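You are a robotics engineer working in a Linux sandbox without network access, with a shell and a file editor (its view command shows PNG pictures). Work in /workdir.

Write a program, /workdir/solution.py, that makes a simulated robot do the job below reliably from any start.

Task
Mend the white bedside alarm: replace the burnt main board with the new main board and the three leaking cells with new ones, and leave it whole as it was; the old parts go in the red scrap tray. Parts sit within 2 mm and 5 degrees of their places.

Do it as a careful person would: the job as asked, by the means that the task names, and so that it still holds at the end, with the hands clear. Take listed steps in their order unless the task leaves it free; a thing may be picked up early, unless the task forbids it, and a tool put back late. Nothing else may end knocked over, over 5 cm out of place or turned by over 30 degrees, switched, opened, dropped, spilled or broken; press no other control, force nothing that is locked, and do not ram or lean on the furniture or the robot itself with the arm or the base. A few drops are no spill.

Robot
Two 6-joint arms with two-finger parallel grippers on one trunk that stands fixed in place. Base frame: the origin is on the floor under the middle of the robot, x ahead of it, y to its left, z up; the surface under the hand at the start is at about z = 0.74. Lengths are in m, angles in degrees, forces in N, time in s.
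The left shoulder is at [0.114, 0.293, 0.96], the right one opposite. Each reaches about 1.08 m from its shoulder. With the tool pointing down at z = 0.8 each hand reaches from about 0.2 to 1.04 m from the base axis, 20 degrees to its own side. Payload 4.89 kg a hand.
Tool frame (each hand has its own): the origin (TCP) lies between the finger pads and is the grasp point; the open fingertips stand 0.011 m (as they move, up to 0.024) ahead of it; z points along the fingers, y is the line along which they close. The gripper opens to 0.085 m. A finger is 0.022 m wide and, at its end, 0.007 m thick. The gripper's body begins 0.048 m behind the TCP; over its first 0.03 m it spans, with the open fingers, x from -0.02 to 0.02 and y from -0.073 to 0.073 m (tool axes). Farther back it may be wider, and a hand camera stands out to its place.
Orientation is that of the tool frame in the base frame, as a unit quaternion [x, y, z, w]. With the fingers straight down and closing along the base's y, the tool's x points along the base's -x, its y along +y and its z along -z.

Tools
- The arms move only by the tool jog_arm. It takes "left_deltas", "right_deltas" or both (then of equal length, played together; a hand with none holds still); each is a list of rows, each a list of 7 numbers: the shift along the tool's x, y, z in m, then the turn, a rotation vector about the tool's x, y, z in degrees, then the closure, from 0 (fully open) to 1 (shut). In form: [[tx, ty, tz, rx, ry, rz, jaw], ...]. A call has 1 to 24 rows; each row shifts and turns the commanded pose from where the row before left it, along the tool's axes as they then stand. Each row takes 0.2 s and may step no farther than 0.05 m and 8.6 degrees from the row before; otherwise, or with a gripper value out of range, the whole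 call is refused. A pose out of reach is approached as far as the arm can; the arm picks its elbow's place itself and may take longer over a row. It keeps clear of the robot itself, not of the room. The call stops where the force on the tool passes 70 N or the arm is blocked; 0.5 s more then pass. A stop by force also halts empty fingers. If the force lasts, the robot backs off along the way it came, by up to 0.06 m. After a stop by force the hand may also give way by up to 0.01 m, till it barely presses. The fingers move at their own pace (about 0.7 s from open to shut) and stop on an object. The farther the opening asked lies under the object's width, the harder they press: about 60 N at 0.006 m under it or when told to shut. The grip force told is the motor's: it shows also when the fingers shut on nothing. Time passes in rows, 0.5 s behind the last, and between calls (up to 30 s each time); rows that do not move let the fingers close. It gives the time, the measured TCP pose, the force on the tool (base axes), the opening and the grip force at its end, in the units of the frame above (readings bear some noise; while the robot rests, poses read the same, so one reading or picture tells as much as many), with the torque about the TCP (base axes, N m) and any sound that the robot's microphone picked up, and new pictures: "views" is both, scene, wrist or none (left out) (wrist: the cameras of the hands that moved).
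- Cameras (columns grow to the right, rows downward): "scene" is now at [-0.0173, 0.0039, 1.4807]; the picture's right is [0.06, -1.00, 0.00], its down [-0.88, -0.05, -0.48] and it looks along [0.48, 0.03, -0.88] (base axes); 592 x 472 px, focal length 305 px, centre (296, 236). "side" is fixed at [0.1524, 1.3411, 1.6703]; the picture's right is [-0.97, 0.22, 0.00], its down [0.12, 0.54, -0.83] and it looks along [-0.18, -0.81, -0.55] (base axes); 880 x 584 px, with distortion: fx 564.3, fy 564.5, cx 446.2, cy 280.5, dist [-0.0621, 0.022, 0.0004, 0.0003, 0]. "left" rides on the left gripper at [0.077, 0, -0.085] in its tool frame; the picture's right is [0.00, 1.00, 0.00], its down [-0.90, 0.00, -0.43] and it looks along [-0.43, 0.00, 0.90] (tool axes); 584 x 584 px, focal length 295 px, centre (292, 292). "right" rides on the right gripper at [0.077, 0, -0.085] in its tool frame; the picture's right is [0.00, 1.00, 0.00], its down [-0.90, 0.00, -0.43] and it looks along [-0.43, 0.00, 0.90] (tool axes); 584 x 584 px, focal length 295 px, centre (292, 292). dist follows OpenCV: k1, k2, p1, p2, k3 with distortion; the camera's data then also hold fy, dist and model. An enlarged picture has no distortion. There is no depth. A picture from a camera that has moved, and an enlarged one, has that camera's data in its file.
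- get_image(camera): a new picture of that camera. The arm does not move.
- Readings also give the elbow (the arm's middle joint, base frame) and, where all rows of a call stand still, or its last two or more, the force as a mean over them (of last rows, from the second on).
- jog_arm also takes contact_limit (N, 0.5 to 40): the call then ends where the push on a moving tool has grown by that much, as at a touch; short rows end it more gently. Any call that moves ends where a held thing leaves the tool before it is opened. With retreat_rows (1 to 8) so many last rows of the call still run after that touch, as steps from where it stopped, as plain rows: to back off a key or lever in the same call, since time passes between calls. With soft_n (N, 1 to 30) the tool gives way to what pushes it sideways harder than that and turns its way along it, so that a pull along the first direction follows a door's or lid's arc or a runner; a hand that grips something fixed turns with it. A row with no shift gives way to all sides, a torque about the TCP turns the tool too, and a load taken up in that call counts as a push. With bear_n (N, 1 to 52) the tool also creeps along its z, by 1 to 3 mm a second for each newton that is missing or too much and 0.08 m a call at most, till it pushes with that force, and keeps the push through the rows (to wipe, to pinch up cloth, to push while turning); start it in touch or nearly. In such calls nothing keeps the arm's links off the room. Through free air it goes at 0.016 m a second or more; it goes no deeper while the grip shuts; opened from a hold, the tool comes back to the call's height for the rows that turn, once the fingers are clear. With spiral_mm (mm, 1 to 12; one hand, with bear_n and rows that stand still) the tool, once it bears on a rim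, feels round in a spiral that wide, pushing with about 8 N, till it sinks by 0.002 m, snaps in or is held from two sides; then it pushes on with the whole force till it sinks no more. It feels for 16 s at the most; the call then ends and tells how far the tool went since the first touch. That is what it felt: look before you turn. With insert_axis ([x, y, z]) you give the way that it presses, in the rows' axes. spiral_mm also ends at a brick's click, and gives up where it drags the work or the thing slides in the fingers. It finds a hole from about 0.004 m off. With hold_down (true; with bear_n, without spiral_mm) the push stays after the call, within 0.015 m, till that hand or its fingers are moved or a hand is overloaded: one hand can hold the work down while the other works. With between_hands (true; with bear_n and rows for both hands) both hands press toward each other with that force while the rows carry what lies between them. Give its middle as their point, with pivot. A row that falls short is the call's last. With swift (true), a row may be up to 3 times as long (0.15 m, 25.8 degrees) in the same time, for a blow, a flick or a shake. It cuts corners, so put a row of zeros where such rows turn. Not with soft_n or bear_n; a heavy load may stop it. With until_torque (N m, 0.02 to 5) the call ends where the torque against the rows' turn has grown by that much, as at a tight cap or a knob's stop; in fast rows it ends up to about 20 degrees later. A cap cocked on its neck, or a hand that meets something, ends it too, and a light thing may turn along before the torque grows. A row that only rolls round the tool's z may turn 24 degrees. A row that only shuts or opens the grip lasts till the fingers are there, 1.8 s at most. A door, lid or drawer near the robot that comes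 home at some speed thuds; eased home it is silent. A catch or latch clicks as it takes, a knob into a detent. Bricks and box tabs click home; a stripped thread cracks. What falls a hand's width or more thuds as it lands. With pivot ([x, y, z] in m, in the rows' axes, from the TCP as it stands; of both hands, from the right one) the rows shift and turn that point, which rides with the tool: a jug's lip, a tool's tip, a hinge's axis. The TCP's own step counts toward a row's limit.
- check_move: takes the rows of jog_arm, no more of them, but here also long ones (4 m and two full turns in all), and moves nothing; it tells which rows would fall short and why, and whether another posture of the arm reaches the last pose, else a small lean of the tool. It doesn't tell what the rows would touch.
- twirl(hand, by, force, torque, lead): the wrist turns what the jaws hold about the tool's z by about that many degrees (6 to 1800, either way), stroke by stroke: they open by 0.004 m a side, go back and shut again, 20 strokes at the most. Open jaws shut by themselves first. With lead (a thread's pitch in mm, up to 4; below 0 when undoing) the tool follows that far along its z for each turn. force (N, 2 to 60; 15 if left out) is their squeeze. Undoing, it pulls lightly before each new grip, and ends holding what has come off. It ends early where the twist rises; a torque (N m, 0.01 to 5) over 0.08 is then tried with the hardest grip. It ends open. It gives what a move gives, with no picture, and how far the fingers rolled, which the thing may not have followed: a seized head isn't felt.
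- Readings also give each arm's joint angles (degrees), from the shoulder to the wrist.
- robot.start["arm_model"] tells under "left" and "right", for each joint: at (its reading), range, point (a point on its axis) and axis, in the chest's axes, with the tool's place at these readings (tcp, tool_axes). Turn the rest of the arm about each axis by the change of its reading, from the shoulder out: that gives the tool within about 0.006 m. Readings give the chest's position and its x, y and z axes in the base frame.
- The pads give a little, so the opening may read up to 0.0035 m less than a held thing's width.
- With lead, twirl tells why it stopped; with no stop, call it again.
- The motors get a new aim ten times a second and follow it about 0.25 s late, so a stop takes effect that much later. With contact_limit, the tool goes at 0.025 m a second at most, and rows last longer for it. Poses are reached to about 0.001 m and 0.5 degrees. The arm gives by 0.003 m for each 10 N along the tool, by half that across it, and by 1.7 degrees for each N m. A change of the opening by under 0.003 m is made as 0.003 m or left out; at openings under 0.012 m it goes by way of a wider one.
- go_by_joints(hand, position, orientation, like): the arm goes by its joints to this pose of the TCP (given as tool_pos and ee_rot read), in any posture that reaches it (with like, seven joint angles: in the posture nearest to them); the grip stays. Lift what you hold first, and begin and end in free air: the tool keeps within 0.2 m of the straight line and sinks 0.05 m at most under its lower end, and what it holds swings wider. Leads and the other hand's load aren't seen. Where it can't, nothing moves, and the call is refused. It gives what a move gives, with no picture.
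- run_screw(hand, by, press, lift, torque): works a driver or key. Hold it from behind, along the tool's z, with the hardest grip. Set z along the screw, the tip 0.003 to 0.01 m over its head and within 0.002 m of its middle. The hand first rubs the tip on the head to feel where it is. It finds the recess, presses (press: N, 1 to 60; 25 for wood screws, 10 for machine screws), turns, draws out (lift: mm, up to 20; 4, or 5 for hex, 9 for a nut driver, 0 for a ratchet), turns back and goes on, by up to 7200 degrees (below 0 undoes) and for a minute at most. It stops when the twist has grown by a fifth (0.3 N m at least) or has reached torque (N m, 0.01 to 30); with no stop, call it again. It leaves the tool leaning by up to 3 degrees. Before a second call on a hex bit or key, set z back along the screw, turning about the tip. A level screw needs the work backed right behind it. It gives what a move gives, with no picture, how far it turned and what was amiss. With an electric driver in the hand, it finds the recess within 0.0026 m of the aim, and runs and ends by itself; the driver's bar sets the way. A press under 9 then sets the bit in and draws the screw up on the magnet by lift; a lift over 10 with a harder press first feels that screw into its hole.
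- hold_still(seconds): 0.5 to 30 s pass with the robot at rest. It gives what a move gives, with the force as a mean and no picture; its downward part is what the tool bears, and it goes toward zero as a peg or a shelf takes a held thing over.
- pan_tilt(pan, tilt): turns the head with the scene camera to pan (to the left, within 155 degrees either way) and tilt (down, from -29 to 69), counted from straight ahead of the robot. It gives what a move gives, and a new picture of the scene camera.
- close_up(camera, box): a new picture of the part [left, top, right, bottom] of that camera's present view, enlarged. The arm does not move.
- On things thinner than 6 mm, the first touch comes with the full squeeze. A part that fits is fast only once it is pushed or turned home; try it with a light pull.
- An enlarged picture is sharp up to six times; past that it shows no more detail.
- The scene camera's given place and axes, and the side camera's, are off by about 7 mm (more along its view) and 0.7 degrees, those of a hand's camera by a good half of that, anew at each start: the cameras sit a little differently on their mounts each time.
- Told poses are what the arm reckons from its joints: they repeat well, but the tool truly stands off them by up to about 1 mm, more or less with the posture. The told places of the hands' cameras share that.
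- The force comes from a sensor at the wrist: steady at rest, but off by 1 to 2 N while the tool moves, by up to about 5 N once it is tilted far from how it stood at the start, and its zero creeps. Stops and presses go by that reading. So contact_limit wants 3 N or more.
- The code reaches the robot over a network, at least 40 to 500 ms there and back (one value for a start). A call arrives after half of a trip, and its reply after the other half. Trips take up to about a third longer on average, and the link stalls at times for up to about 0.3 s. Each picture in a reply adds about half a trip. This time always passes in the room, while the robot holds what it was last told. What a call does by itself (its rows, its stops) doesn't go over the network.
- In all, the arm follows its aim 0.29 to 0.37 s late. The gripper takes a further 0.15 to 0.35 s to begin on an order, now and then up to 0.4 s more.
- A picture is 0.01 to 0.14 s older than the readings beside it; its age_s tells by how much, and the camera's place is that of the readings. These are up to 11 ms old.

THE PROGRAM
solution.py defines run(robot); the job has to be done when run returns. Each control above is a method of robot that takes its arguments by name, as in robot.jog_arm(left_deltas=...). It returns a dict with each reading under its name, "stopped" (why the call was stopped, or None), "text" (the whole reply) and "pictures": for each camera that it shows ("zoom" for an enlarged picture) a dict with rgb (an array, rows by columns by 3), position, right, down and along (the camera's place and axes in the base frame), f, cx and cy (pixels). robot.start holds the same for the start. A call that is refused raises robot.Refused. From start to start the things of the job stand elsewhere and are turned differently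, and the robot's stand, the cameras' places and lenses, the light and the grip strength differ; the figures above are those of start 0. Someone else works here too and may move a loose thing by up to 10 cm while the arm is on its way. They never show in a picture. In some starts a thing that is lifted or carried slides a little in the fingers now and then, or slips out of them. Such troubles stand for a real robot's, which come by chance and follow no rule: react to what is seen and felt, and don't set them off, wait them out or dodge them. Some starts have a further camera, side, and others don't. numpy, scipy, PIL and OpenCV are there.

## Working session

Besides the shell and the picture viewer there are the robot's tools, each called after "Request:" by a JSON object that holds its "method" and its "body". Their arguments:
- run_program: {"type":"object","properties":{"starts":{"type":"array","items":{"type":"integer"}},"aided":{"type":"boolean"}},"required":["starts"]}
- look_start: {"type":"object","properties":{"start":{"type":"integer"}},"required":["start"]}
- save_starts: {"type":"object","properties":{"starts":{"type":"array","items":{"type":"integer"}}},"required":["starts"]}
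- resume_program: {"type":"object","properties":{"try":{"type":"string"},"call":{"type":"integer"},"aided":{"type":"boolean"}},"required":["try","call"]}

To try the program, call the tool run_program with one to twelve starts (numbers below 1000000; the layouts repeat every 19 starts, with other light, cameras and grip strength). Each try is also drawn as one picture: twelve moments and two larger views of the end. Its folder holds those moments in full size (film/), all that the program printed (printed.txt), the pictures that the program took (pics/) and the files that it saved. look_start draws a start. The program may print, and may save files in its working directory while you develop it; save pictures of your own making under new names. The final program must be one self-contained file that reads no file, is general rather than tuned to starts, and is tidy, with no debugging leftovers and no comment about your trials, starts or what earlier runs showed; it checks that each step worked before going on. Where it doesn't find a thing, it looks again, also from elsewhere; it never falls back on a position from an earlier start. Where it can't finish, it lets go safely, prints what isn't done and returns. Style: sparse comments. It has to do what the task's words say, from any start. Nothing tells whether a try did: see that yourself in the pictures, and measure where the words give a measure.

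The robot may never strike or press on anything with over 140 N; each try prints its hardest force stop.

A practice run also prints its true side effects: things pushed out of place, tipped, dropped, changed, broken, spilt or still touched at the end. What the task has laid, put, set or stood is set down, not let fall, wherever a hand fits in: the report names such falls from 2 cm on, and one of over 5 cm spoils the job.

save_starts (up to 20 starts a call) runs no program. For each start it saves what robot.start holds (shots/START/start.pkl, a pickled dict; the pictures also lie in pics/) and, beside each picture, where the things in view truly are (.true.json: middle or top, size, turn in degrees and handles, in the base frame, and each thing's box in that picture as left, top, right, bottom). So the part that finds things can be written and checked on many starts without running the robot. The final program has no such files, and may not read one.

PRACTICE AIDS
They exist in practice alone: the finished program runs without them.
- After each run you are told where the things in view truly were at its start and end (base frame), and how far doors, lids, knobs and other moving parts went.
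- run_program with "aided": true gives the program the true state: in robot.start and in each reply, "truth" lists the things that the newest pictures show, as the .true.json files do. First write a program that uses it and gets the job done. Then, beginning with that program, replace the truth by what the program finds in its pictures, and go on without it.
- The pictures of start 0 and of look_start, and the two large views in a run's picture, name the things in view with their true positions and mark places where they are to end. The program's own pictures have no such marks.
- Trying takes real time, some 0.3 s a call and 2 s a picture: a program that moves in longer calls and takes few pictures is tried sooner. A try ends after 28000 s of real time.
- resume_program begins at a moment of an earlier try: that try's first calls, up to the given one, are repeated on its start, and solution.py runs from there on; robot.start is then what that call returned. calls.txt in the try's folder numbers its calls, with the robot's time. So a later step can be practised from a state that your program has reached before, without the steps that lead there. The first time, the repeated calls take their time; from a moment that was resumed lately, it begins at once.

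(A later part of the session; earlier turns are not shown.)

Request:
{"method": "run_program", "body": {"starts": [1], "aided": true}}

```text
start 1: the program ran to its end; ended at 87 s after 76 calls; force stops 0; side effects: none; picture: runs/016_start1/film.png
truly, at the start (base frame, m): clock front case middle [0.413, 0.158, 0.759], turned -134.0 degrees; new main board middle [0.34, -0.017, 0.764], turned -90.0 degrees; clock back shell middle [0.411, 0.159, 0.775], turned -134.0 degrees; new cell middle [0.283, 0.007, 0.756], turned 2.0 degrees; new cell middle [0.232, -0.16, 0.745], turned -164.0 degrees; new cell middle [0.432, -0.248, 0.745], turned 157.0 degrees; battery bay lid middle [0.402, 0.149, 0.785], turned -134.0 degrees; red scrap tray top [0.49, -0.082, 0.755], turned -90.0 degrees; scrap tray middle [0.49, -0.082, 0.764], turned -90.0 degrees; teal t-shirt middle [0.594, 0.637, 0.776], its own corners (two of the hem, then the upper outer ends) [[0.539, 0.592, 0.741], [0.576, 0.708, 0.741], [0.517, 0.637, 0.744], [0.618, 0.557, 0.741]], the middle of its top edge [0.553, 0.557, 0.762], 14% lying open; leaflet middle [0.783, 0.143, 0.873], turned -95.0 degrees; project board middle [0.415, 0.123, 0.75], turned -90.0 degrees; folded grey t-shirt middle [0.664, -0.441, 0.769], turned -89.0 degrees; folded grey t-shirt middle [0.681, -0.436, 0.749], turned -91.0 degrees; banana plug middle [0.454, 0.748, 0.746], turned 180.0 degrees
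truly, at the end (base frame, m): clock front case middle [0.413, 0.158, 0.759], turned -134.0 degrees; new main board middle [0.34, -0.017, 0.764], turned -90.0 degrees; clock back shell middle [0.411, 0.159, 0.775], turned -134.0 degrees; new cell middle [0.283, 0.007, 0.756], turned 2.0 degrees; new cell middle [0.232, -0.16, 0.745], turned -164.0 degrees; new cell middle [0.432, -0.248, 0.745], turned 157.0 degrees; battery bay lid middle [0.402, 0.149, 0.785], turned -134.0 degrees; red scrap tray top [0.49, -0.082, 0.755], turned -90.0 degrees; project board middle [0.415, 0.123, 0.75], turned -90.0 degrees; scrap tray middle [0.49, -0.082, 0.764], turned -90.0 degrees; teal t-shirt middle [0.594, 0.637, 0.776], its own corners (two of the hem, then the upper outer ends) [[0.539, 0.592, 0.741], [0.576, 0.708, 0.741], [0.517, 0.637, 0.744], [0.618, 0.557, 0.741]], the middle of its top edge [0.553, 0.557, 0.762], 14% lying open; leaflet middle [0.783, 0.143, 0.873], turned -95.0 degrees; banana plug middle [0.454, 0.748, 0.746], turned 180.0 degrees
0, 95.2, 125.5, 90.0, -35.4]
ax 1 -1 [ 0.   1.2 -0.2] [-0.  0.  0.] 
ax 1 -1 [ 0.   1.2 -0.2] [-0.  0.  0.] 
ax 1 -1 [0.  0.2 0.1] [-0.  0.  0.] 
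ax 1 -1 [-0.1  0.2 -0. ] [-0.  0.  0.] 
ax 1 -1 [-0.1  0.2 -0. ] [-0.  0.  0.] 
ax 1 -1 [-0.1  0.2 -0. ] [-0.  0.  0.] 
ax 1 -1 [-0.  -0.8 -0.2] [-0.  0.  0.] [44.3, 30.2, 0.0, 95.0, 125.5, 90.0, -35.5]
ax 1 1 [-0.  -0.8 -0.3] [-0.  0.  0.] 
ax 1 1 [-0.1  0.2 -0. ] [-0.09 -0.07  0.  ] 
ax 2 1 [0.  0.  0.1] [ 0.09  0.07 -0.  ] [44.4, 30.1, 0.0, 95.1, 125.5, 90.0, -35.5]
ax 2 1 [ 0.1 -0.   1.1] [ 0.09  0.07 -0.  ] 
ax 2 1 [ 0.1 -0.   1. ] [ 0.09  0.07 -0.  ] 
ax 2 1 [ 0.1 -0.   1.1] [ 0.09  0.07 -0.  ] 
ax 2 1 [ 0.1 -0.   1.1] [ 0.09  0.07 -0.  ] [44.4, 30.2, 0.0, 95.2, 125.6, 90.0, -35.5]
ax 2 -1 [ 0.1 -0.   1.1] [ 0.  0. -0.] 
ax 2 -1 [ 0.1 -0.   1.1] [ 0.09  0.07 -0.  ] 
ax 2 -1 [ 0.1 -0.   1.1] [ 0.09  0.07 -0.  ] 
ax 2 -1 [ 0.1  0.2 -0. ] [ 0.  0. -0.] 
ax 2 -1 [ 0.1  0.2 -0. ] [ 0.09  0.07 -0.  ] 
ax 2 -1 [ 0.1  0.2 -0. ] [ 0.09  0.07 -0.  ] 
ax 2 -1 [ 0.1  0.2 -0. ] [ 0.09  0.07 -0.  ] [44.4, 30.1, 0.0, 95.1, 125.5, 90.0, -35.5]
ax 2 1 [ 0.1  0.2 -0. ] [ 0.09  0.07 -0.  ] 
ax 2 1 [ 0.1  0.2 -0. ] [ 0.09  0.07 -0.  ] 
ax 5 1 [0. 0. 0.] [-0.  0.  0.] [44.4, 30.1, 0.0, 95.1, 125.5, 90.0, -35.5]
ax 5 1 [0. 0. 0.] [-0.  0.  0.] 
ax 5 1 [-0.1  0.   0.1] [0.04 0.48 0.41] 
ax 5 1 [-0.1  0.   0. ] [0.03 0.32 0.41] 
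ax 5 1 [-0.1  0.   0. ] [0.04 0.49 0.98] [44.5, 30.3, 0.0, 94.7, 124.9, 90.3, -34.3]
ax 5 -1 [-0.1  0.   0. ] [0.04 0.49 0.98] 
ax 5 -1 [-0.1  0.   0.1] [0.04 0.48 0.41] 
ax 5 -1 [-0.1  0.   0. ] [0.04 0.48 0.41] 
ax 5 -1 [-0.1  0.   0. ] [-0.01 -0.16  0.  ] 
ax 5 -1 [0. 0. 0.] [-0.  0.  0.] 
ax 5 -1 [0. 0. 0.] [-0.  0.  0.] 
ax 5 -1 [0.  0.  0.1] [ 0.04  0.48 -0.49] [44.5, 30.3, 0.0, 94.7, 124.9, 90.3, -35.9]
ax 5 1 [-0.1  0.   0. ] [ 0.04  0.48 -0.49] 
ax 5 1 [-0.  -0.1  0. ] [ 0.04  0.48 -0.  ] 
z12 1 [-0.3  0.1 12.3] [ 0.07 -0.09  0.  ]
z12 -1 [ 0.1 -0.4  0.3] [ 0.07 -0.09  0.  ]
z12 1 [-0.1 -0.3 12.2] [ 0.07 -0.09  0.  ]
z12 -1 [ 0.3 -0.1 -0.1] [ 0.07 -0.09  0.  ]
z12 1 [ 0.4 -0.1 11.5] [ 0.07 -0.09  0.  ]
z12 -1 [ 0.6 -0.1  0.3] [ 0.07 -0.09  0.  ]
z4 touch 1 [0.5 0.1 3.7] [ 0. -0.  0.]
z4 touch 1 [0.5 0.1 7.8] [ 0. -0.  0.]
z4 touch 1 [ 0.2 -0.2 11.7] [ 0.07 -0.09  0.  ]
z4 touch 1 [ 0.4 -0.2 15.6] [ 0.07 -0.09  0.  ]
z4 touch -1 [ 0.5  0.2 11.7] [ 0. -0.  0.]
z4 touch -1 [ 0.4 -0.2  7.9] [ 0. -0.  0.]
z4 touch -1 [ 0.6 -0.4  4.2] [ 0.07 -0.09  0.  ]
z4 touch -1 [ 0.3 -0.4  0. ] [ 0.07 -0.09  0.  ]
```

```bash
cd /workdir && cat runs/016_start1/printed.txt
```

```text
arrive [-0.1  0.   0.4] [ 0.15 -0.18 -0.02]
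still [ 0.1 -0.2  0.1] [ 0.15 -0.18  0.14]
still [ 0.  -0.3  0.1] [ 0.15 -0.18  0.14]
zero [ 0.1 -0.2  0.1] [ 0.15 -0.18  0.14]
zero [ 0.1 -0.2  0.1] [ 0.15 -0.18  0.14]
zero [ 0.1 -0.2  0.1] [ 0.15 -0.18  0.14]
ax 0 1 [-0.  0.  0.] [-0.  0.  0.] [44.4, 30.1, 0.0, 95.1, 125.5, 90.0, -35.5]
ax 0 1 [ 1.   0.6 -0.2] [ 0.07 -0.09 -0.  ] 
ax 0 1 [ 1.   0.5 -0. ] [-0.  0.  0.] 
ax 0 1 [ 1.   0.5 -0.1] [-0.  0.  0.] 
ax 0 1 [ 2.1  0.4 -0. ] [-0.09 -0.07  0.  ] [44.3, 29.9, 0.0, 95.4, 125.6, 90.0, -35.6]
ax 0 -1 [2.1 0.5 0.1] [-0.  0.  0.] 
ax 0 -1 [ 1.   0.7 -0.1] [-0.  0.  0.] 
ax 0 -1 [ 1.   0.7 -0.2] [-0.  0.  0.] 
ax 0 -1 [ 1.   0.7 -0.1] [-0.  0.  0.] 
ax 0 -1 [ 0.1  0.7 -0. ] [-0.  0.  0.] 
ax 0 -1 [ 0.1  0.6 -0.1] [-0.  0.  0.] 
ax 0 -1 [ 0.1  0.6 -0.1] [-0.  0.  0.] [44.4, 30.1, 0.0, 95.1, 125.5, 90.0, -35.5]
ax 0 1 [ 0.1  0.6 -0.1] [-0.  0.  0.] 
ax 0 1 [ 0.1  0.6 -0.1] [-0.  0.  0.] 
ax 1 1 [-0.  0. -0.] [-0.  0.  0.] [44.4, 30.1, 0.0, 95.1, 125.5, 90.0, -35.5]
ax 1 1 [-0.  0. -0.] [-0.  0.  0.] 
ax 1 1 [-0.  0. -0.] [-0.  0.  0.] 
ax 1 1 [ 0.   1.2 -0.2] [-0.09 -0.07  0.  ] 
ax 1 1 [ 0.   1.2 -0.2] [-0.  0.  0.] [44.5, 30.1, 0.0, 95.2, 125.5, 90.0, -35.4]
ax 1 -1 [ 0.   1.2 -0.2] [-0.  0.  0.] 
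ax 1 -1 [ 0.   1.2 -0.2] [-0.  0.  0.] 
ax 1 -1 [0.  0.2 0.1] [-0.  0.  0.] 
ax 1 -1 [-0.1  0.2 -0. ] [-0.  0.  0.] 
ax 1 -1 [-0.1  0.2 -0. ] [-0.  0.  0.] 
ax 1 -1 [-0.1  0.2 -0. ] [-0.  0.  0.] 
ax 1 -1 [-0.  -0.8 -0.2] [-0.  0.  0.] [44.3, 30.2, 0.0, 95.0, 125.5, 90.0, -35.5]
ax 1 1 [-0.  -0.8 -0.3] [-0.  0.  0.] 
ax 1 1 [-0.1  0.2 -0. ] [-0.09 -0.07  0.  ] 
ax 2 1 [0.  0.  0.1] [ 0.09  0.07 -0.  ] [44.4, 30.1, 0.0, 95.1, 125.5, 90.0, -35.5]
ax 2 1 [ 0.1 -0.   1.1] [ 0.09  0.07 -0.  ] 
ax 2 1 [ 0.1 -0.   1. ] [ 0.09  0.07 -0.  ] 
ax 2 1 [ 0.1 -0.   1.1] [ 0.09  0.07 -0.  ] 
ax 2 1 [ 0.1 -0.   1.1] [ 0.09  0.07 -0.  ] [44.4, 30.2, 0.0, 95.2, 125.6, 90.0, -35.5]
ax 2 -1 [ 0.1 -0.   1.1] [ 0.  0. -0.] 
ax 2 -1 [ 0.1 -0.   1.1] [ 0.09  0.07 -0.  ] 
ax 2 -1 [ 0.1 -0.   1.1] [ 0.09  0.07 -0.  ] 
ax 2 -1 [ 0.1  0.2 -0. ] [ 0.  0. -0.] 
ax 2 -1 [ 0.1  0.2 -0. ] [ 0.09  0.07 -0.  ] 
ax 2 -1 [ 0.1  0.2 -0. ] [ 0.09  0.07 -0.  ] 
ax 2 -1 [ 0.1  0.2 -0. ] [ 0.09  0.07 -0.  ] [44.4, 30.1, 0.0, 95.1, 125.5, 90.0, -35.5]
ax 2 1 [ 0.1  0.2 -0. ] [ 0.09  0.07 -0.  ] 
ax 2 1 [ 0.1  0.2 -0. ] [ 0.09  0.07 -0.  ] 
ax 5 1 [0. 0. 0.] [-0.  0.  0.] [44.4, 30.1, 0.0, 95.1, 125.5, 90.0, -35.5]
ax 5 1 [0. 0. 0.] [-0.  0.  0.] 
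ax 5 1 [-0.1  0.   0.1] [0.04 0.48 0.41] 
ax 5 1 [-0.1  0.   0. ] [0.03 0.32 0.41] 
ax 5 1 [-0.1  0.   0. ] [0.04 0.49 0.98] [44.5, 30.3, 0.0, 94.7, 124.9, 90.3, -34.3]
ax 5 -1 [-0.1  0.   0. ] [0.04 0.49 0.98] 
ax 5 -1 [-0.1  0.   0.1] [0.04 0.48 0.41] 
ax 5 -1 [-0.1  0.   0. ] [0.04 0.48 0.41] 
ax 5 -1 [-0.1  0.   0. ] [-0.01 -0.16  0.  ] 
ax 5 -1 [0. 0. 0.] [-0.  0.  0.] 
ax 5 -1 [0. 0. 0.] [-0.  0.  0.] 
ax 5 -1 [0.  0.  0.1] [ 0.04  0.48 -0.49] [44.5, 30.3, 0.0, 94.7, 124.9, 90.3, -35.9]
ax 5 1 [-0.1  0.   0. ] [ 0.04  0.48 -0.49] 
ax 5 1 [-0.  -0.1  0. ] [ 0.04  0.48 -0.  ] 
z12 1 [-0.3  0.1 12.3] [ 0.07 -0.09  0.  ]
z12 -1 [ 0.1 -0.4  0.3] [ 0.07 -0.09  0.  ]
z12 1 [-0.1 -0.3 12.2] [ 0.07 -0.09  0.  ]
z12 -1 [ 0.3 -0.1 -0.1] [ 0.07 -0.09  0.  ]
z12 1 [ 0.4 -0.1 11.5] [ 0.07 -0.09  0.  ]
z12 -1 [ 0.6 -0.1  0.3] [ 0.07 -0.09  0.  ]
z4 touch 1 [0.5 0.1 3.7] [ 0. -0.  0.]
z4 touch 1 [0.5 0.1 7.8] [ 0. -0.  0.]
z4 touch 1 [ 0.2 -0.2 11.7] [ 0.07 -0.09  0.  ]
z4 touch 1 [ 0.4 -0.2 15.6] [ 0.07 -0.09  0.  ]
z4 touch -1 [ 0.5  0.2 11.7] [ 0. -0.  0.]
z4 touch -1 [ 0.4 -0.2  7.9] [ 0. -0.  0.]
z4 touch -1 [ 0.6 -0.4  4.2] [ 0.07 -0.09  0.  ]
z4 touch -1 [ 0.3 -0.4  0. ] [ 0.07 -0.09  0.  ]
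```

```bash
cd /workdir && wc -l src/*.py dev/*.py && cat src/a_vision.py
```

```text
  422 src/a_vision.py
  221 src/b_robot.py
  650 src/c_job.py
   68 dev/base.py
    4 dev/build.py
    3 dev/d14.py
   55 dev/hook.py
   37 dev/kin.py
   16 dev/mont.py
   24 dev/t1.py
   12 dev/t2.py
   14 dev/t3.py
   17 dev/t4.py
   22 dev/vt.py
   19 dev/x1.py
 1584 total
"""Mends the bedside alarm: new main board, new cells, old parts into the scrap tray.

The left hand holds the clock, the right hand does the work. Every part is measured by
fitting its edges to a hand-camera picture just before it is gripped or put in.
Lengths are in metres and angles in degrees; poses are 4 x 4 matrices in the base frame.
"""
import copy
import itertools
from functools import partial

import cv2
import numpy as np
from numpy.linalg import inv, norm
from scipy.spatial.transform import Rotation


# Geometry

def frame(x=0.0, y=0.0, z=0.0, yaw=0.0, pitch=0.0, roll=0.0):
    pose = np.eye(4)
    pose[:3, :3] = Rotation.from_euler('ZYX', [yaw, pitch, roll], degrees=True).as_matrix()
    pose[:3, 3] = x, y, z
    return pose


def nudge(step):
    """Pose of a shift and a rotation vector in radians."""
    pose = np.eye(4)
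    pose[:3, :3] = cv2.Rodrigues(np.array(step[3:], float))[0]
    pose[:3, 3] = step[:3]
    return pose


def apply(pose, points):
    return np.asarray(points, float) @ pose[:3, :3].T + pose[:3, 3]


def wrap(angle):
    return (angle + 180) % 360 - 180


def heading(pose):
    return np.degrees(np.arctan2(pose[1, 0], pose[0, 0]))


def apart(a, b):
    """Distance and angle between two poses."""
    turn = Rotation.from_matrix(a[:3, :3].T @ b[:3, :3]).magnitude()
    return norm(a[:3, 3] - b[:3, 3]), np.degrees(turn)


def raised(pose, by):
    return frame(z=by) @ pose


def at_height(pose, z):
    return raised(pose, z - pose[2, 3])


def levelled(pose):
    return frame(*pose[:3, 3], heading(pose))


def inside(pose, box, points, margin=0.0):
    """Which points lie over or under a box."""
    local = apply(inv(levelled(pose)), points)[..., :2]
    return np.all((local > box[0, :2] - margin) & (local < box[1, :2] + margin), -1)


def lattice(xs, ys, zs=(0.0,)):
    return np.array(list(itertools.product(xs, ys, zs)), float)


def patch(x0, x1, y0, y1, z=0.0, step=0.005):
    return lattice(np.linspace(x0, x1, int((x1 - x0) / step) + 2),
                   np.linspace(y0, y1, int((y1 - y0) / step) + 2), [z])


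# Shapes. An edge sample is a row of point, tangent and the side it is seen from.

def edge(a, b, seen_from=(0, 0, 1), step=0.004):
    a, b = np.array(a, float), np.array(b, float)
    count = max(1, int(norm(b - a) / step))
    points = a + np.outer((np.arange(count) + 0.5) / count, b - a)
    return np.hstack([points, np.tile([*(b - a) / norm(b - a), *seen_from], (count, 1))])


def rectangle(length, width, z, x=0.0, y=0.0, corner=0.001, walls=False, step=0.004):
    """Edges of a level rectangle; with walls, each is seen only from outside its wall."""
    a, b, sides = length / 2, width / 2, []
    for s in (-1, 1):
        sides.append(edge((x - a + corner, y + s * b, z), (x + a - corner, y + s * b, z),
                          (0, s, 0) if walls else (0, 0, 1), step))
        sides.append(edge((x + s * a, y - b + corner, z), (x + s * a, y + b - corner, z),
                          (s, 0, 0) if walls else (0, 0, 1), step))
    return np.vstack(sides)


def placed(pose, samples):
    turn = pose[:3, :3].T
    return np.hstack([apply(pose, samples[:, :3]), samples[:, 3:6] @ turn, samples[:, 6:] @ turn])


def border(length, width, z, step=0.01):
    return rectangle(length, width, z, step=step)[:, :3]


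class Shape:
    """A part's edges and colours in its own frame, whose origin is under its middle."""

    def __init__(self, size, edges, colours):
        self.box = np.array([[-0.5, -0.5, 0], [0.5, 0.5, 1]]) * size
        self.samples = np.vstack(edges)
        self.colours = colours

    def edges(self, eye):
        sight = eye - self.samples[:, :3]
        facing = np.sum(sight * self.samples[:, 6:], 1) / norm(sight, axis=1)
        return self.samples[facing > 0.08]


class Cylinder:
    """A cell, with the origin in its middle and x pointing to its minus end."""

    RADIUS, MINUS, BAND, PLUS = 0.00525, 0.0217, -0.0107, -0.0212

    def __init__(self, colours):
        self.box = np.array([[-1], [1]]) * [0.02225, self.RADIUS, self.RADIUS]
        self.colours = colours

    def edges(self, eye):
        middle = np.arctan2(eye[2], eye[1])
        half = np.arccos(min(1.0, self.RADIUS / norm(eye[1:])))
        out = []
        for angle in (middle - half, middle + half):
            y, z = self.RADIUS * np.cos(angle), self.RADIUS * np.sin(angle)
            out.append(edge((self.PLUS + 0.001, y, z), (self.MINUS - 0.001, y, z), step=0.0025))
        for x, count in ((self.MINUS, 5), (self.BAND, 7), (self.PLUS, 3)):
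            for angle in middle + np.linspace(-0.6, 0.6, count):
                c, s = np.cos(angle), np.sin(angle)
                out.append([[x, self.RADIUS * c, self.RADIUS * s, 0, -s, c, 0, c, s]])
        return np.vstack(out)


# The clock lies on its face; its x runs from the grille to the far end, its y to the snooze bar.
SHELL_SEAT = frame(z=0.010)
LID_SEAT = frame(0.014, 0, 0.026)
BOARD_SEAT = frame(-0.0224, 0, 0.011)
CELL_SEATS = [frame(x, 0, 0.033, yaw=-90) for x in (0.038, 0.014, -0.010)]
MAT_THICKNESS = 0.011

SHELL_EDGES = np.vstack(
    [rectangle(0.15, 0.07, 0.016)]
    + [edge((x, -0.014, 0.016), (x, 0.014, 0.016), step=0.009)
       for slot in range(6) for x in -0.06125 + 0.00436 * slot + np.array([-0.001, 0.001])])
MARK_EDGES = np.vstack(
    [edge((x - 0.003, y, 0.016), (x + 0.003, y, 0.016), step=0.003)
     for x in (0.038, 0.014, -0.010) for y in (-0.00985, -0.00855)])
LID_EDGES = np.vstack([rectangle(0.075, 0.055, 0.015), rectangle(0.075, 0.055, 0, walls=True)])
CASE_FOOT = rectangle(0.15, 0.07, 0, walls=True, step=0.008)
BOARD_EDGES = np.vstack([rectangle(0.046, 0.034, 0.0016, corner=0.002, step=0.0025),
                         rectangle(0.0215, 0.0039, 0.005, y=-0.0129, step=0.003)])
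BOARD_PATCH = border(0.040, 0.028, 0.0016, 0.005)
CELL_BODY = patch(-0.008, 0.019, -0.003, 0.003, 0, 0.004)


def housing(z):
    return [('plain', border(0.142, 0.062, z)), ('ground', border(0.17, 0.09, 0))]


CLOSED_CLOCK = Shape((0.15, 0.07, 0.041), [placed(SHELL_SEAT, SHELL_EDGES), CASE_FOOT,
                                           placed(LID_SEAT, LID_EDGES)], housing(0.026))
OPEN_BAY = Shape((0.15, 0.07, 0.038), [placed(SHELL_SEAT, SHELL_EDGES), CASE_FOOT], housing(0.026))
CASE = Shape((0.15, 0.07, 0.016),
             [rectangle(0.15, 0.07, 0.016), rectangle(0.1468, 0.0668, 0.016, step=0.008),
              rectangle(0.125, 0.05, 0.0058), edge((-0.027, 0.039, 0.011), (0.027, 0.039, 0.011))],
             housing(0.016))
SHELL = Shape((0.15, 0.07, 0.028), [SHELL_EDGES, MARK_EDGES], housing(0.016))
LID = Shape((0.075, 0.055, 0.015), [LID_EDGES],
            [('plain', border(0.065, 0.045, 0.015)), ('ground', border(0.095, 0.075, 0))])
NEW_BOARD = Shape((0.046, 0.034, 0.010), [BOARD_EDGES], [('green', BOARD_PATCH)])
OLD_BOARD = Shape((0.046, 0.034, 0.010), [BOARD_EDGES], [('olive', BOARD_PATCH)])
NEW_CELL = Cylinder([('blue', CELL_BODY), ('pale', patch(-0.019, -0.014, -0.002, 0.002, 0, 0.002))])
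OLD_CELL = Cylinder([('warm', CELL_BODY)])
TRAY = Shape((0.17, 0.12, 0.026), [rectangle(0.17, 0.12, 0.024, corner=0.012, step=0.008)],
             [('red', border(0.16, 0.11, 0.024)), ('ground', border(0.19, 0.14, 0.024))])
MAT = Shape((0.64, 0.32, 0), [rectangle(0.638, 0.318, 0, step=0.02)],
            [('mat', border(0.62, 0.30, 0, 0.03)), ('plain', border(0.66, 0.34, 0, 0.03))])


# Pictures

MAT_TINT = np.array([-0.31, 0.14])
CONTRAST = np.array([[1 / 3, 1 / 3, 1 / 3], [1, 0, -1], [-0.5, 1, -0.5]], np.float32).T


def tint(rgb):
    """Red and blue against green, in logarithms."""
    logs = np.log(rgb + 8)
    return logs[..., [0, 2]] - logs[..., 1:2]


def colour_shares(tints):
    """How far each pixel is of each colour, from 0 to 1."""
    def ramp(value, low, high):
        return np.clip((value - low) / (high - low), 0, 1)

    r, b = tints[..., 0], tints[..., 1]
    blue = ramp(b, 0.28, 0.48)
    green = ramp(-r, 0.02, 0.15) * ramp(-b, 0.05, 0.2)
    red = ramp(r, 0.25, 0.45)
    cool = ramp(b - r, 0.18, 0.34)
    return {'blue': blue, 'green': green, 'red': red,
            'mat': cool * (1 - blue) * (1 - green),
            'plain': (1 - cool) * (1 - red) * (1 - green),
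            'pale': 1 - cool,
            'ground': (1 - red) * (0.7 + 0.3 * cool),
            'olive': (1 - cool) * (1 - red) * (1 - green),
            'warm': ramp(r - b, 0.2, 0.45)}


class View:
    """A picture with its camera's pose and the boxes that may hide things in it."""

    def __init__(self, picture, blinds=()):
        self.pose = np.eye(4)
        axes = np.array([picture['right'], picture['down'], picture['along']]).T
        self.pose[:3, :3] = Rotation.from_matrix(axes).as_matrix()
        self.pose[:3, 3] = picture['position']
        self.f = picture['f']
        self.centre = np.array([picture['cx'], picture['cy']]) - 0.5
        self.rgb = cv2.GaussianBlur(picture['rgb'].astype(np.float32), (0, 0), 0.9)
        self.blinds = list(blinds)
        tints = tint(self.rgb[::6, ::6]).reshape(-1, 2)
        on_mat = np.abs(tints[:, 1] - tints[:, 0] - 0.52) < 0.3
        self.cast = np.median(tints[on_mat], 0) - MAT_TINT if on_mat.mean() > 0.08 else np.zeros(2)

    def remounted(self, mount):
        other = copy.copy(self)
        other.pose = self.pose @ mount
        return other

    def without(self, blinds):
        other = copy.copy(self)
        other.blinds = self.blinds + blinds
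        return other

    def pixels(self, points, mount=np.eye(4)):
        local = apply(inv(self.pose @ mount), points)
        scale = self.f / np.maximum(local[..., 2], 1e-3)
        return self.centre + local[..., :2] * scale[..., None], scale

    def shows(self, points):
        pixels = self.pixels(points)[0]
        shown = np.all((pixels > 2) & (pixels < np.array(self.rgb.shape[1::-1]) - 3), -1)
        for pose, (low, high) in self.blinds:
            into = inv(pose)
            eye = apply(into, self.pose[:3, 3])
            ray = apply(into, points) - eye + 1e-9
            a, b = (low - eye) / ray, (high - eye) / ray
            enter, leave = np.minimum(a, b).max(-1), np.maximum(a, b).min(-1)
            shown &= (enter > leave) | (enter > 1) | (leave < 0)
        return shown

    def window(self, points):
        """The part of the picture that holds these points, as left, top, right, bottom."""
        pixels, size = self.pixels(points)[0], np.array(self.rgb.shape[1::-1])
        low = np.clip(pixels.min(0), 0, size - 50)
        return [int(v) for v in (*low, *np.clip(pixels.max(0), low + 50, size))]

    def sample(self, pixels, blur=0.0):
        rgb = cv2.GaussianBlur(self.rgb, (0, 0), blur) if blur > 0.7 else self.rgb
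        return cv2.remap(rgb, pixels.astype(np.float32), None, cv2.INTER_LINEAR,
                         borderMode=cv2.BORDER_REPLICATE)


def find_edges(view, samples, reach):
    """For each sample: the nearby image edge as a pixel and a normal, and its strength."""
    pixels, scale = view.pixels(samples[:, :3])
    along = view.pixels(samples[:, :3] + 0.0012 * samples[:, 3:6])[0] - pixels
    normal = along[:, ::-1] * [1, -1] / (norm(along, axis=1)[:, None] + 1e-9)
    span = max(2, int(np.ceil(reach * np.median(scale))))
    offsets = np.arange(-span - 2, span + 3)
    line = pixels[:, None] + offsets[:, None] * normal[:, None]
    profile = np.mean([view.sample(line + t * along[:, None]) for t in np.linspace(-1, 1, 5)], 0)
    slope = norm((profile[:, 2:] - profile[:, :-2]) @ CONTRAST, axis=2)
    slope /= profile.mean((1, 2))[:, None] + 15
    before, middle, after = slope[:, :-2], slope[:, 1:-1], slope[:, 2:]
    peaks = np.where((middle >= before) & (middle > after), middle, 0)
    best = np.argmax(np.sqrt(peaks) * np.exp(-(offsets[2:-2] / span) ** 2), 1)
    pick = np.arange(len(best)), best
    bend = np.maximum(2 * middle[pick] - before[pick] - after[pick], 1e-6)
    shift = best - span + np.clip(0.5 * (after[pick] - before[pick]) / bend, -0.5, 0.5)
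    return pixels + shift[:, None] * normal, normal, peaks[pick]


def spread(x=0.0, y=0.0, z=0.0, roll=0.0, pitch=0.0, yaw=0.0):
    return np.array([x, y, z, *np.radians([roll, pitch, yaw])])


LEVEL = spread(x=0.02, y=0.02, yaw=10)


def fit(shape, views, pose, free=LEVEL, free_mount=spread(), reach=0.003):
    """Fits a shape to pictures. Gives its pose, the share of its visible edges that were
    found, and the correction of the camera's mount."""
    sigma = np.concatenate([free, free_mount])
    loose = np.flatnonzero(sigma)
    state, share = np.zeros(12), 0.0
    for window in np.geomspace(reach, 0.0008, 6):
        now, mount = pose @ nudge(state[:6]), nudge(state[6:])
        found = []
        for view in views:
            seen = view.remounted(mount)
            samples = shape.edges(apply(inv(now), seen.pose[:3, 3]))
            samples = samples[seen.shows(apply(now, samples[:, :3]))]
            if len(samples) >= 8:
                found.append((view, samples[:, :3],
                              *find_edges(seen, placed(now, samples), window)))
        if not found:
            return pose, 0.0, np.eye(4)

        def misses(values):
            part, camera, out = pose @ nudge(values[:6]), nudge(values[6:]), []
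            for view, points, target, normal, _ in found:
                pixels, scale = view.pixels(apply(part, points), camera)
                out.append(np.sum((pixels - target) * normal, 1) / scale)
            return np.concatenate(out)

        trust = np.clip(np.concatenate([f[4] for f in found]) / 0.06, 0, 1) ** 2
        miss = misses(state)
        slopes = np.array([(misses(state + 1e-5 * np.eye(12)[i]) - miss) / 1e-5 for i in loose]).T
        step = np.zeros(len(loose))
        for scale in (window / 2, window / 3, window / 4, window / 4):
            weight = trust / (1 + ((miss + slopes @ step) / scale) ** 2) ** 2 / 0.0003 ** 2
            prior = sigma[loose] ** -2
            step = -np.linalg.solve(slopes.T * weight @ slopes + np.diag(prior),
                                    slopes.T * weight @ miss + prior * state[loose])
        state[loose] += step
        share = np.mean((np.abs(miss + slopes @ step) < 0.00045) & (trust > 0.3))
    return pose @ nudge(state[:6]), share, nudge(state[6:])


class Plan:
    """The pictures redrawn from straight above, for one height."""

    def __init__(self, views, xs, ys, z):
        points = np.dstack([*np.meshgrid(xs, ys, indexing='ij'), np.full((len(xs), len(ys)), z)])
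        self.known = np.zeros(points.shape[:2], bool)
        rgb = np.zeros(points.shape, np.float32)
        tints = np.zeros((*self.known.shape, 2), np.float32)
        for view in views:
            pixels, scale = view.pixels(points)
            fresh = view.shows(points) & ~self.known
            if fresh.any():
                rgb[fresh] = view.sample(pixels, 0.4 * (xs[1] - xs[0]) * np.median(scale[fresh]))[fresh]
                tints[fresh] = tint(rgb[fresh]) - view.cast
                self.known |= fresh
        self.colours = colour_shares(tints)
        dx, dy = np.gradient(rgb @ CONTRAST, axis=(0, 1))
        power = np.sum(dx * dx + dy * dy, 2) + (0.04 * (rgb.mean(2) + 15)) ** 2
        self.grain = np.sum(dx * dx - dy * dy, 2) / power, np.sum(2 * dx * dy, 2) / power
        self.known = cv2.erode(self.known.astype(np.uint8), np.ones((3, 3))) > 0
        self.layers = {}

    def layer(self, key):
        """Evidence for a colour, or for edges whose normal lies at key * 10 degrees."""
        if key not in self.layers:
            if isinstance(key, str):
                values = self.colours[key]
            else:
                angle = np.radians(20 * key)
                values = np.maximum(self.grain[0] * np.cos(angle) + self.grain[1] * np.sin(angle), 0)
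            self.layers[key] = np.where(self.known, values, 0.4).astype(np.float32)
        return self.layers[key]


def search(shape, views, guess, radius, turn=180):
    """The best level pose of a shape within a radius and a turn of a guess, and its score."""
    extent = norm(shape.box[1, :2])
    cell = np.clip(radius / 60, 0.0008, max(0.0016, extent / 40))
    pad, half = int(1.5 * extent / cell) + 3, int(radius / cell)
    ticks = np.arange(-half - pad, half + pad + 1) * cell
    xs, ys, side = guess[0, 3] + ticks, guess[1, 3] + ticks, 2 * half + 1
    plans = {}

    def evidence(points, keys):
        total = np.zeros((side, side), np.float32)
        for (x, y, z), key in zip(points, keys):
            level = round(z / 0.002)
            if level not in plans:
                plans[level] = Plan(views, xs, ys, guess[2, 3] + 0.002 * level)
            i, j = pad + round(x / cell), pad + round(y / cell)
            total += plans[level].layer(key)[i:i + side, j:j + side]
        return total / len(points)

    samples = shape.edges(np.array([0, 0, 10.0]))
    samples = samples[np.linspace(0, len(samples) - 1, min(90, len(samples))).astype(int)]
    step = np.degrees(1.5 * cell / extent)
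    best = 0.0, guess
    for yaw in heading(guess) + np.linspace(-turn, turn, 2 * int(turn / step) + 3):
        turned = placed(frame(yaw=yaw), samples)
        normals = np.degrees(np.arctan2(turned[:, 3], -turned[:, 4]))
        score = evidence(turned[:, :3], np.round(normals / 10).astype(int) % 18)
        for name, points in shape.colours:
            score *= evidence(apply(frame(yaw=yaw), points), [name] * len(points))
        i, j = np.unravel_index(np.argmax(score), score.shape)
        if score[i, j] > best[0]:
            best = score[i, j], frame(xs[pad + i], ys[pad + j], guess[2, 3], yaw)
    return best[1], best[0]


def with_plus_end_right(view, pose):
    """Turns a new cell's pose so that the end with the red crosses is its plus end."""
    band = patch(Cylinder.PLUS + 0.001, Cylinder.BAND - 0.001, -0.004, 0.004, 0.003, 0.0005)

    def redness(candidate):
        tints = tint(view.sample(view.pixels(apply(candidate, band))[0][None])[0]) - view.cast
        return np.percentile(tints[:, 0] - np.maximum(tints[:, 1], 0), 95)

    best = max(pose, pose @ frame(Cylinder.MINUS + Cylinder.BAND, yaw=180), key=redness)
    return best if redness(best) > 0.25 else None
```

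```bash
cd /workdir && cat src/b_robot.py
```

```text
# The robot

class Trouble(Exception):
    """A step did not work out."""


class Slipped(Trouble):
    """The held part has left the fingers."""


WIDE = 0.0855
GIVE = 0.0003
POINTING_DOWN = frame(roll=180)


def fingertip(width):
    """How far the fingertips stand ahead of the TCP at this opening."""
    swing = np.sin(np.radians(-5.4)) + width / 0.1143
    return 0.011 + 0.05715 * (np.sqrt(1 - swing ** 2) - np.cos(np.radians(40.6)))


def grip_at(x, y, z, width, yaw=0.0, lean=0.0, along=0.0):
    """Tool pose that puts a point of the fingertips' line, this far along it, at x, y, z."""
    return frame(x, y, z, yaw, lean) @ POINTING_DOWN @ frame(-along, 0, -fingertip(width))


class Link:
    """The robot with its latest readings and the sounds heard."""

    def __init__(self, robot):
        self.robot, self.last, self.heard = robot, robot.start, ''

    def call(self, tool, **arguments):
        try:
            reply = getattr(self.robot, tool)(**arguments)
        except self.robot.Refused as refusal:
            raise Trouble(f'{tool} was refused: {refusal}')
        if 'left_tool_pos' in reply:
            self.last = reply
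        self.heard += ' '.join(line for line in reply['text'].splitlines() if 'heard' in line)
        return reply

    def close_up(self, camera, box):
        return self.call('close_up', camera=camera, box=box)['pictures']['zoom']


class Arm:
    """Joint angles for a tool pose, from the robot's arm model."""

    ELBOW_LIMIT, ROLL_LIMIT = 159, 170

    def __init__(self, start, name):
        model, joints = start['arm_model'][name], [0, 1, 3, 4, 5, 6]
        chest = np.eye(4)
        chest[:3, :3], chest[:3, 3] = np.transpose(start['chest axes']), start['chest position']
        self.home = np.radians(model['at'])[joints]
        self.points = apply(chest, model['point'])[joints]
        self.axes = (model['axis'] @ chest[:3, :3].T)[joints]
        self.tool = np.eye(4)
        self.tool[:3, :3], self.tool[:3, 3] = np.transpose(model['tool_axes']), model['tcp']
        self.tool = chest @ self.tool
        self.sense = np.sign(self.axes[5] @ self.tool[:3, 2])

    def solve(self, goal):
        angles = self.home.copy()
        angles[5] -= self.sense * np.radians(wrap(heading(goal) - heading(self.tool)))
        for _ in range(40):
            chain, points, axes = np.eye(4), [], []
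            for point, axis, turn in zip(self.points, self.axes, angles - self.home):
                points.append(apply(chain, point))
                axes.append(chain[:3, :3] @ axis)
                chain = chain @ nudge([*point, *axis * turn]) @ nudge([*-point, 0, 0, 0])
            tool = chain @ self.tool
            twist = cv2.Rodrigues(goal[:3, :3] @ tool[:3, :3].T)[0].ravel()
            error = np.concatenate([goal[:3, 3] - tool[:3, 3], 0.3 * twist])
            if norm(error) < 0.001:
                return wrap(np.degrees(angles))
            slopes = np.hstack([np.cross(axes, tool[:3, 3] - points), 0.3 * np.array(axes)]).T
            step = np.linalg.solve(slopes.T @ slopes + 1e-5 * np.eye(6), slopes.T @ error)
            angles += step * min(1, 0.35 / np.abs(step).max())
        return None

    def reaches(self, goal, margin=0):
        angles = self.solve(goal)
        return (angles is not None and 25 + margin < angles[2] < self.ELBOW_LIMIT - margin
                and abs(angles[5]) < self.ROLL_LIMIT - margin)

    def roll(self, goal):
        """How far the wrist is turned from its middle, counted like the heading."""
        angles = self.solve(goal)
        if angles is None:
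            raise Trouble('a place is out of reach')
        return -self.sense * angles[5]

    def within_roll(self, goal):
        roll = self.roll(goal)
        return goal @ frame(yaw=roll - np.clip(roll, -self.ROLL_LIMIT, self.ROLL_LIMIT))


class Hand:
    def __init__(self, link, name, rest):
        self.link, self.name, self.rest = link, name, rest
        self.arm = Arm(link.robot.start, name)
        self.opening = WIDE
        self.bias = 0.0
        self.part = self.held = None
        self.lens = View(link.robot.start['pictures'][name])
        self.camera, self.mount = inv(self.pose) @ self.lens.pose, np.eye(4)

    def reading(self, what):
        return self.link.last[f'{self.name}_{what}']

    @property
    def pose(self):
        pose = frame(*self.reading('tool_pos'))
        pose[:3, :3] = Rotation.from_quat(self.reading('ee_rot')).as_matrix()
        return raised(pose, self.bias)

    @property
    def width(self):
        return self.reading('gripper_width')

    @property
    def push(self):
        return self.reading('force')[2]

    def blinds(self):
        """Boxes around the gripper and what it holds."""
        inner, tip = self.width / 2, fingertip(self.width)
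        boxes = [[(-0.039, -0.039, -0.2), (0.039, 0.039, -0.05)],
                 [(0.02, -0.02, -0.12), (0.06, 0.02, -0.08)]]
        for side in (-1, 1):
            boxes += [[(-0.012, side * inner, tip - 0.04), (0.012, side * (inner + 0.009), tip)],
                      [(-0.015, side * (inner + 0.005), -0.03), (0.015, side * (inner + 0.022), tip - 0.01)],
                      [(-0.021, side * (inner + 0.002), -0.1), (0.021, side * 0.077, tip - 0.036)]]
        blinds = [(self.pose, np.array(box)) for box in boxes]
        return blinds + ([(self.pose @ self.held, 1.05 * self.part.shape.box)] if self.part else [])

    def photo(self, points=None):
        """A picture of the hand's camera, enlarged to these points if there are any."""
        if points is None:
            picture = self.link.call('get_image', camera=self.name)['pictures'][self.name]
        else:
            self.lens.pose = self.pose @ self.camera @ self.mount
            picture = self.link.close_up(self.name, self.lens.window(points))
        view = View(picture, self.blinds())
        view.pose = raised(view.pose, self.bias) @ self.mount
        return view

    def jog(self, rows, **options):
        jaw = float(np.clip(1 - self.opening / WIDE, 0, 1))
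        rows = [[*map(float, row), jaw] for row in rows]
        stopped = self.link.call('jog_arm', **{self.name + '_deltas': rows}, **options)['stopped']
        if self.part and ('left the tool' in (stopped or '') or self.width < self.part.width - 0.005):
            self.part.pose = self.pose @ self.held
            part, self.part = self.part, None
            raise Slipped(f'the {part.name} slipped')
        return stopped

    def rows(self, start, goal, step):
        """Rows along the straight line, turning the way that the wrist has room for."""
        spin = wrap(heading(goal) - heading(start))
        spin += 360 * round((self.arm.roll(goal) - self.arm.roll(start) - spin) / 360)
        rest = Rotation.from_matrix((inv(start) @ frame(yaw=-spin) @ goal)[:3, :3]).as_rotvec()
        shift = goal[:3, 3] - start[:3, 3]
        count = int(max(norm(shift) / step, (abs(spin) + np.degrees(norm(rest))) / 8)) + 1
        rows, before = [], start
        for t in np.arange(1, count + 1) / count:
            pose = frame(yaw=t * spin) @ start @ nudge([0, 0, 0, *t * rest])
            pose[:3, 3] = start[:3, 3] + t * shift
            row, before = inv(before) @ pose, pose
            rows.append([*row[:3, 3], *Rotation.from_matrix(row[:3, :3]).as_rotvec(degrees=True)])
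        return rows

    def play(self, goal, step, **options):
        rows = self.rows(self.pose, goal, step)
        for first in range(0, len(rows), 24):
            stopped = self.jog(rows[first:first + 24], **options)
            if stopped:
                return stopped
        return None

    def move(self, goal, step=0.04, within=0.002):
        """Moves through free air until the hand is there."""
        for _ in range(4):
            distance, angle = apart(self.pose, goal)
            if distance < within and angle < max(0.25, 400 * within):
                return
            stopped = self.play(goal, step)
            if stopped:
                raise Trouble(f'the {self.name} hand was stopped: {stopped}')
        distance, angle = apart(self.pose, goal)
        if distance > 0.003 or angle > 1.5:
            raise Trouble(f'the {self.name} hand fell short')

    def lower(self, goal, force=4.0):
        """Goes gently to a pose or to the first touch; gives the height that is left."""
        self.play(goal, 0.004, contact_limit=force)
        return self.pose[2, 3] - goal[2, 3]

    def shift(self, up):
        """Shifts the aim up or down, whatever the load, and waits for a steady force."""
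        self.jog([[*self.pose[2, :3] * up, 0, 0, 0], [0] * 6, [0] * 6])

    def unload(self, zero):
        for _ in range(4):
            if abs(self.push - zero) < 2.5:
                return
            self.shift(np.clip(GIVE * (self.push - zero), -0.012, 0.012))

    def set_opening(self, width):
        if width != self.opening:
            self.opening = width
            self.jog([[0] * 6])

    def squeeze(self, width):
        """Shuts the fingers hard on something this wide; tells whether it is there."""
        self.set_opening(max(0.0, width - 0.011))
        return width - 0.0037 < self.width < width + 0.002
```

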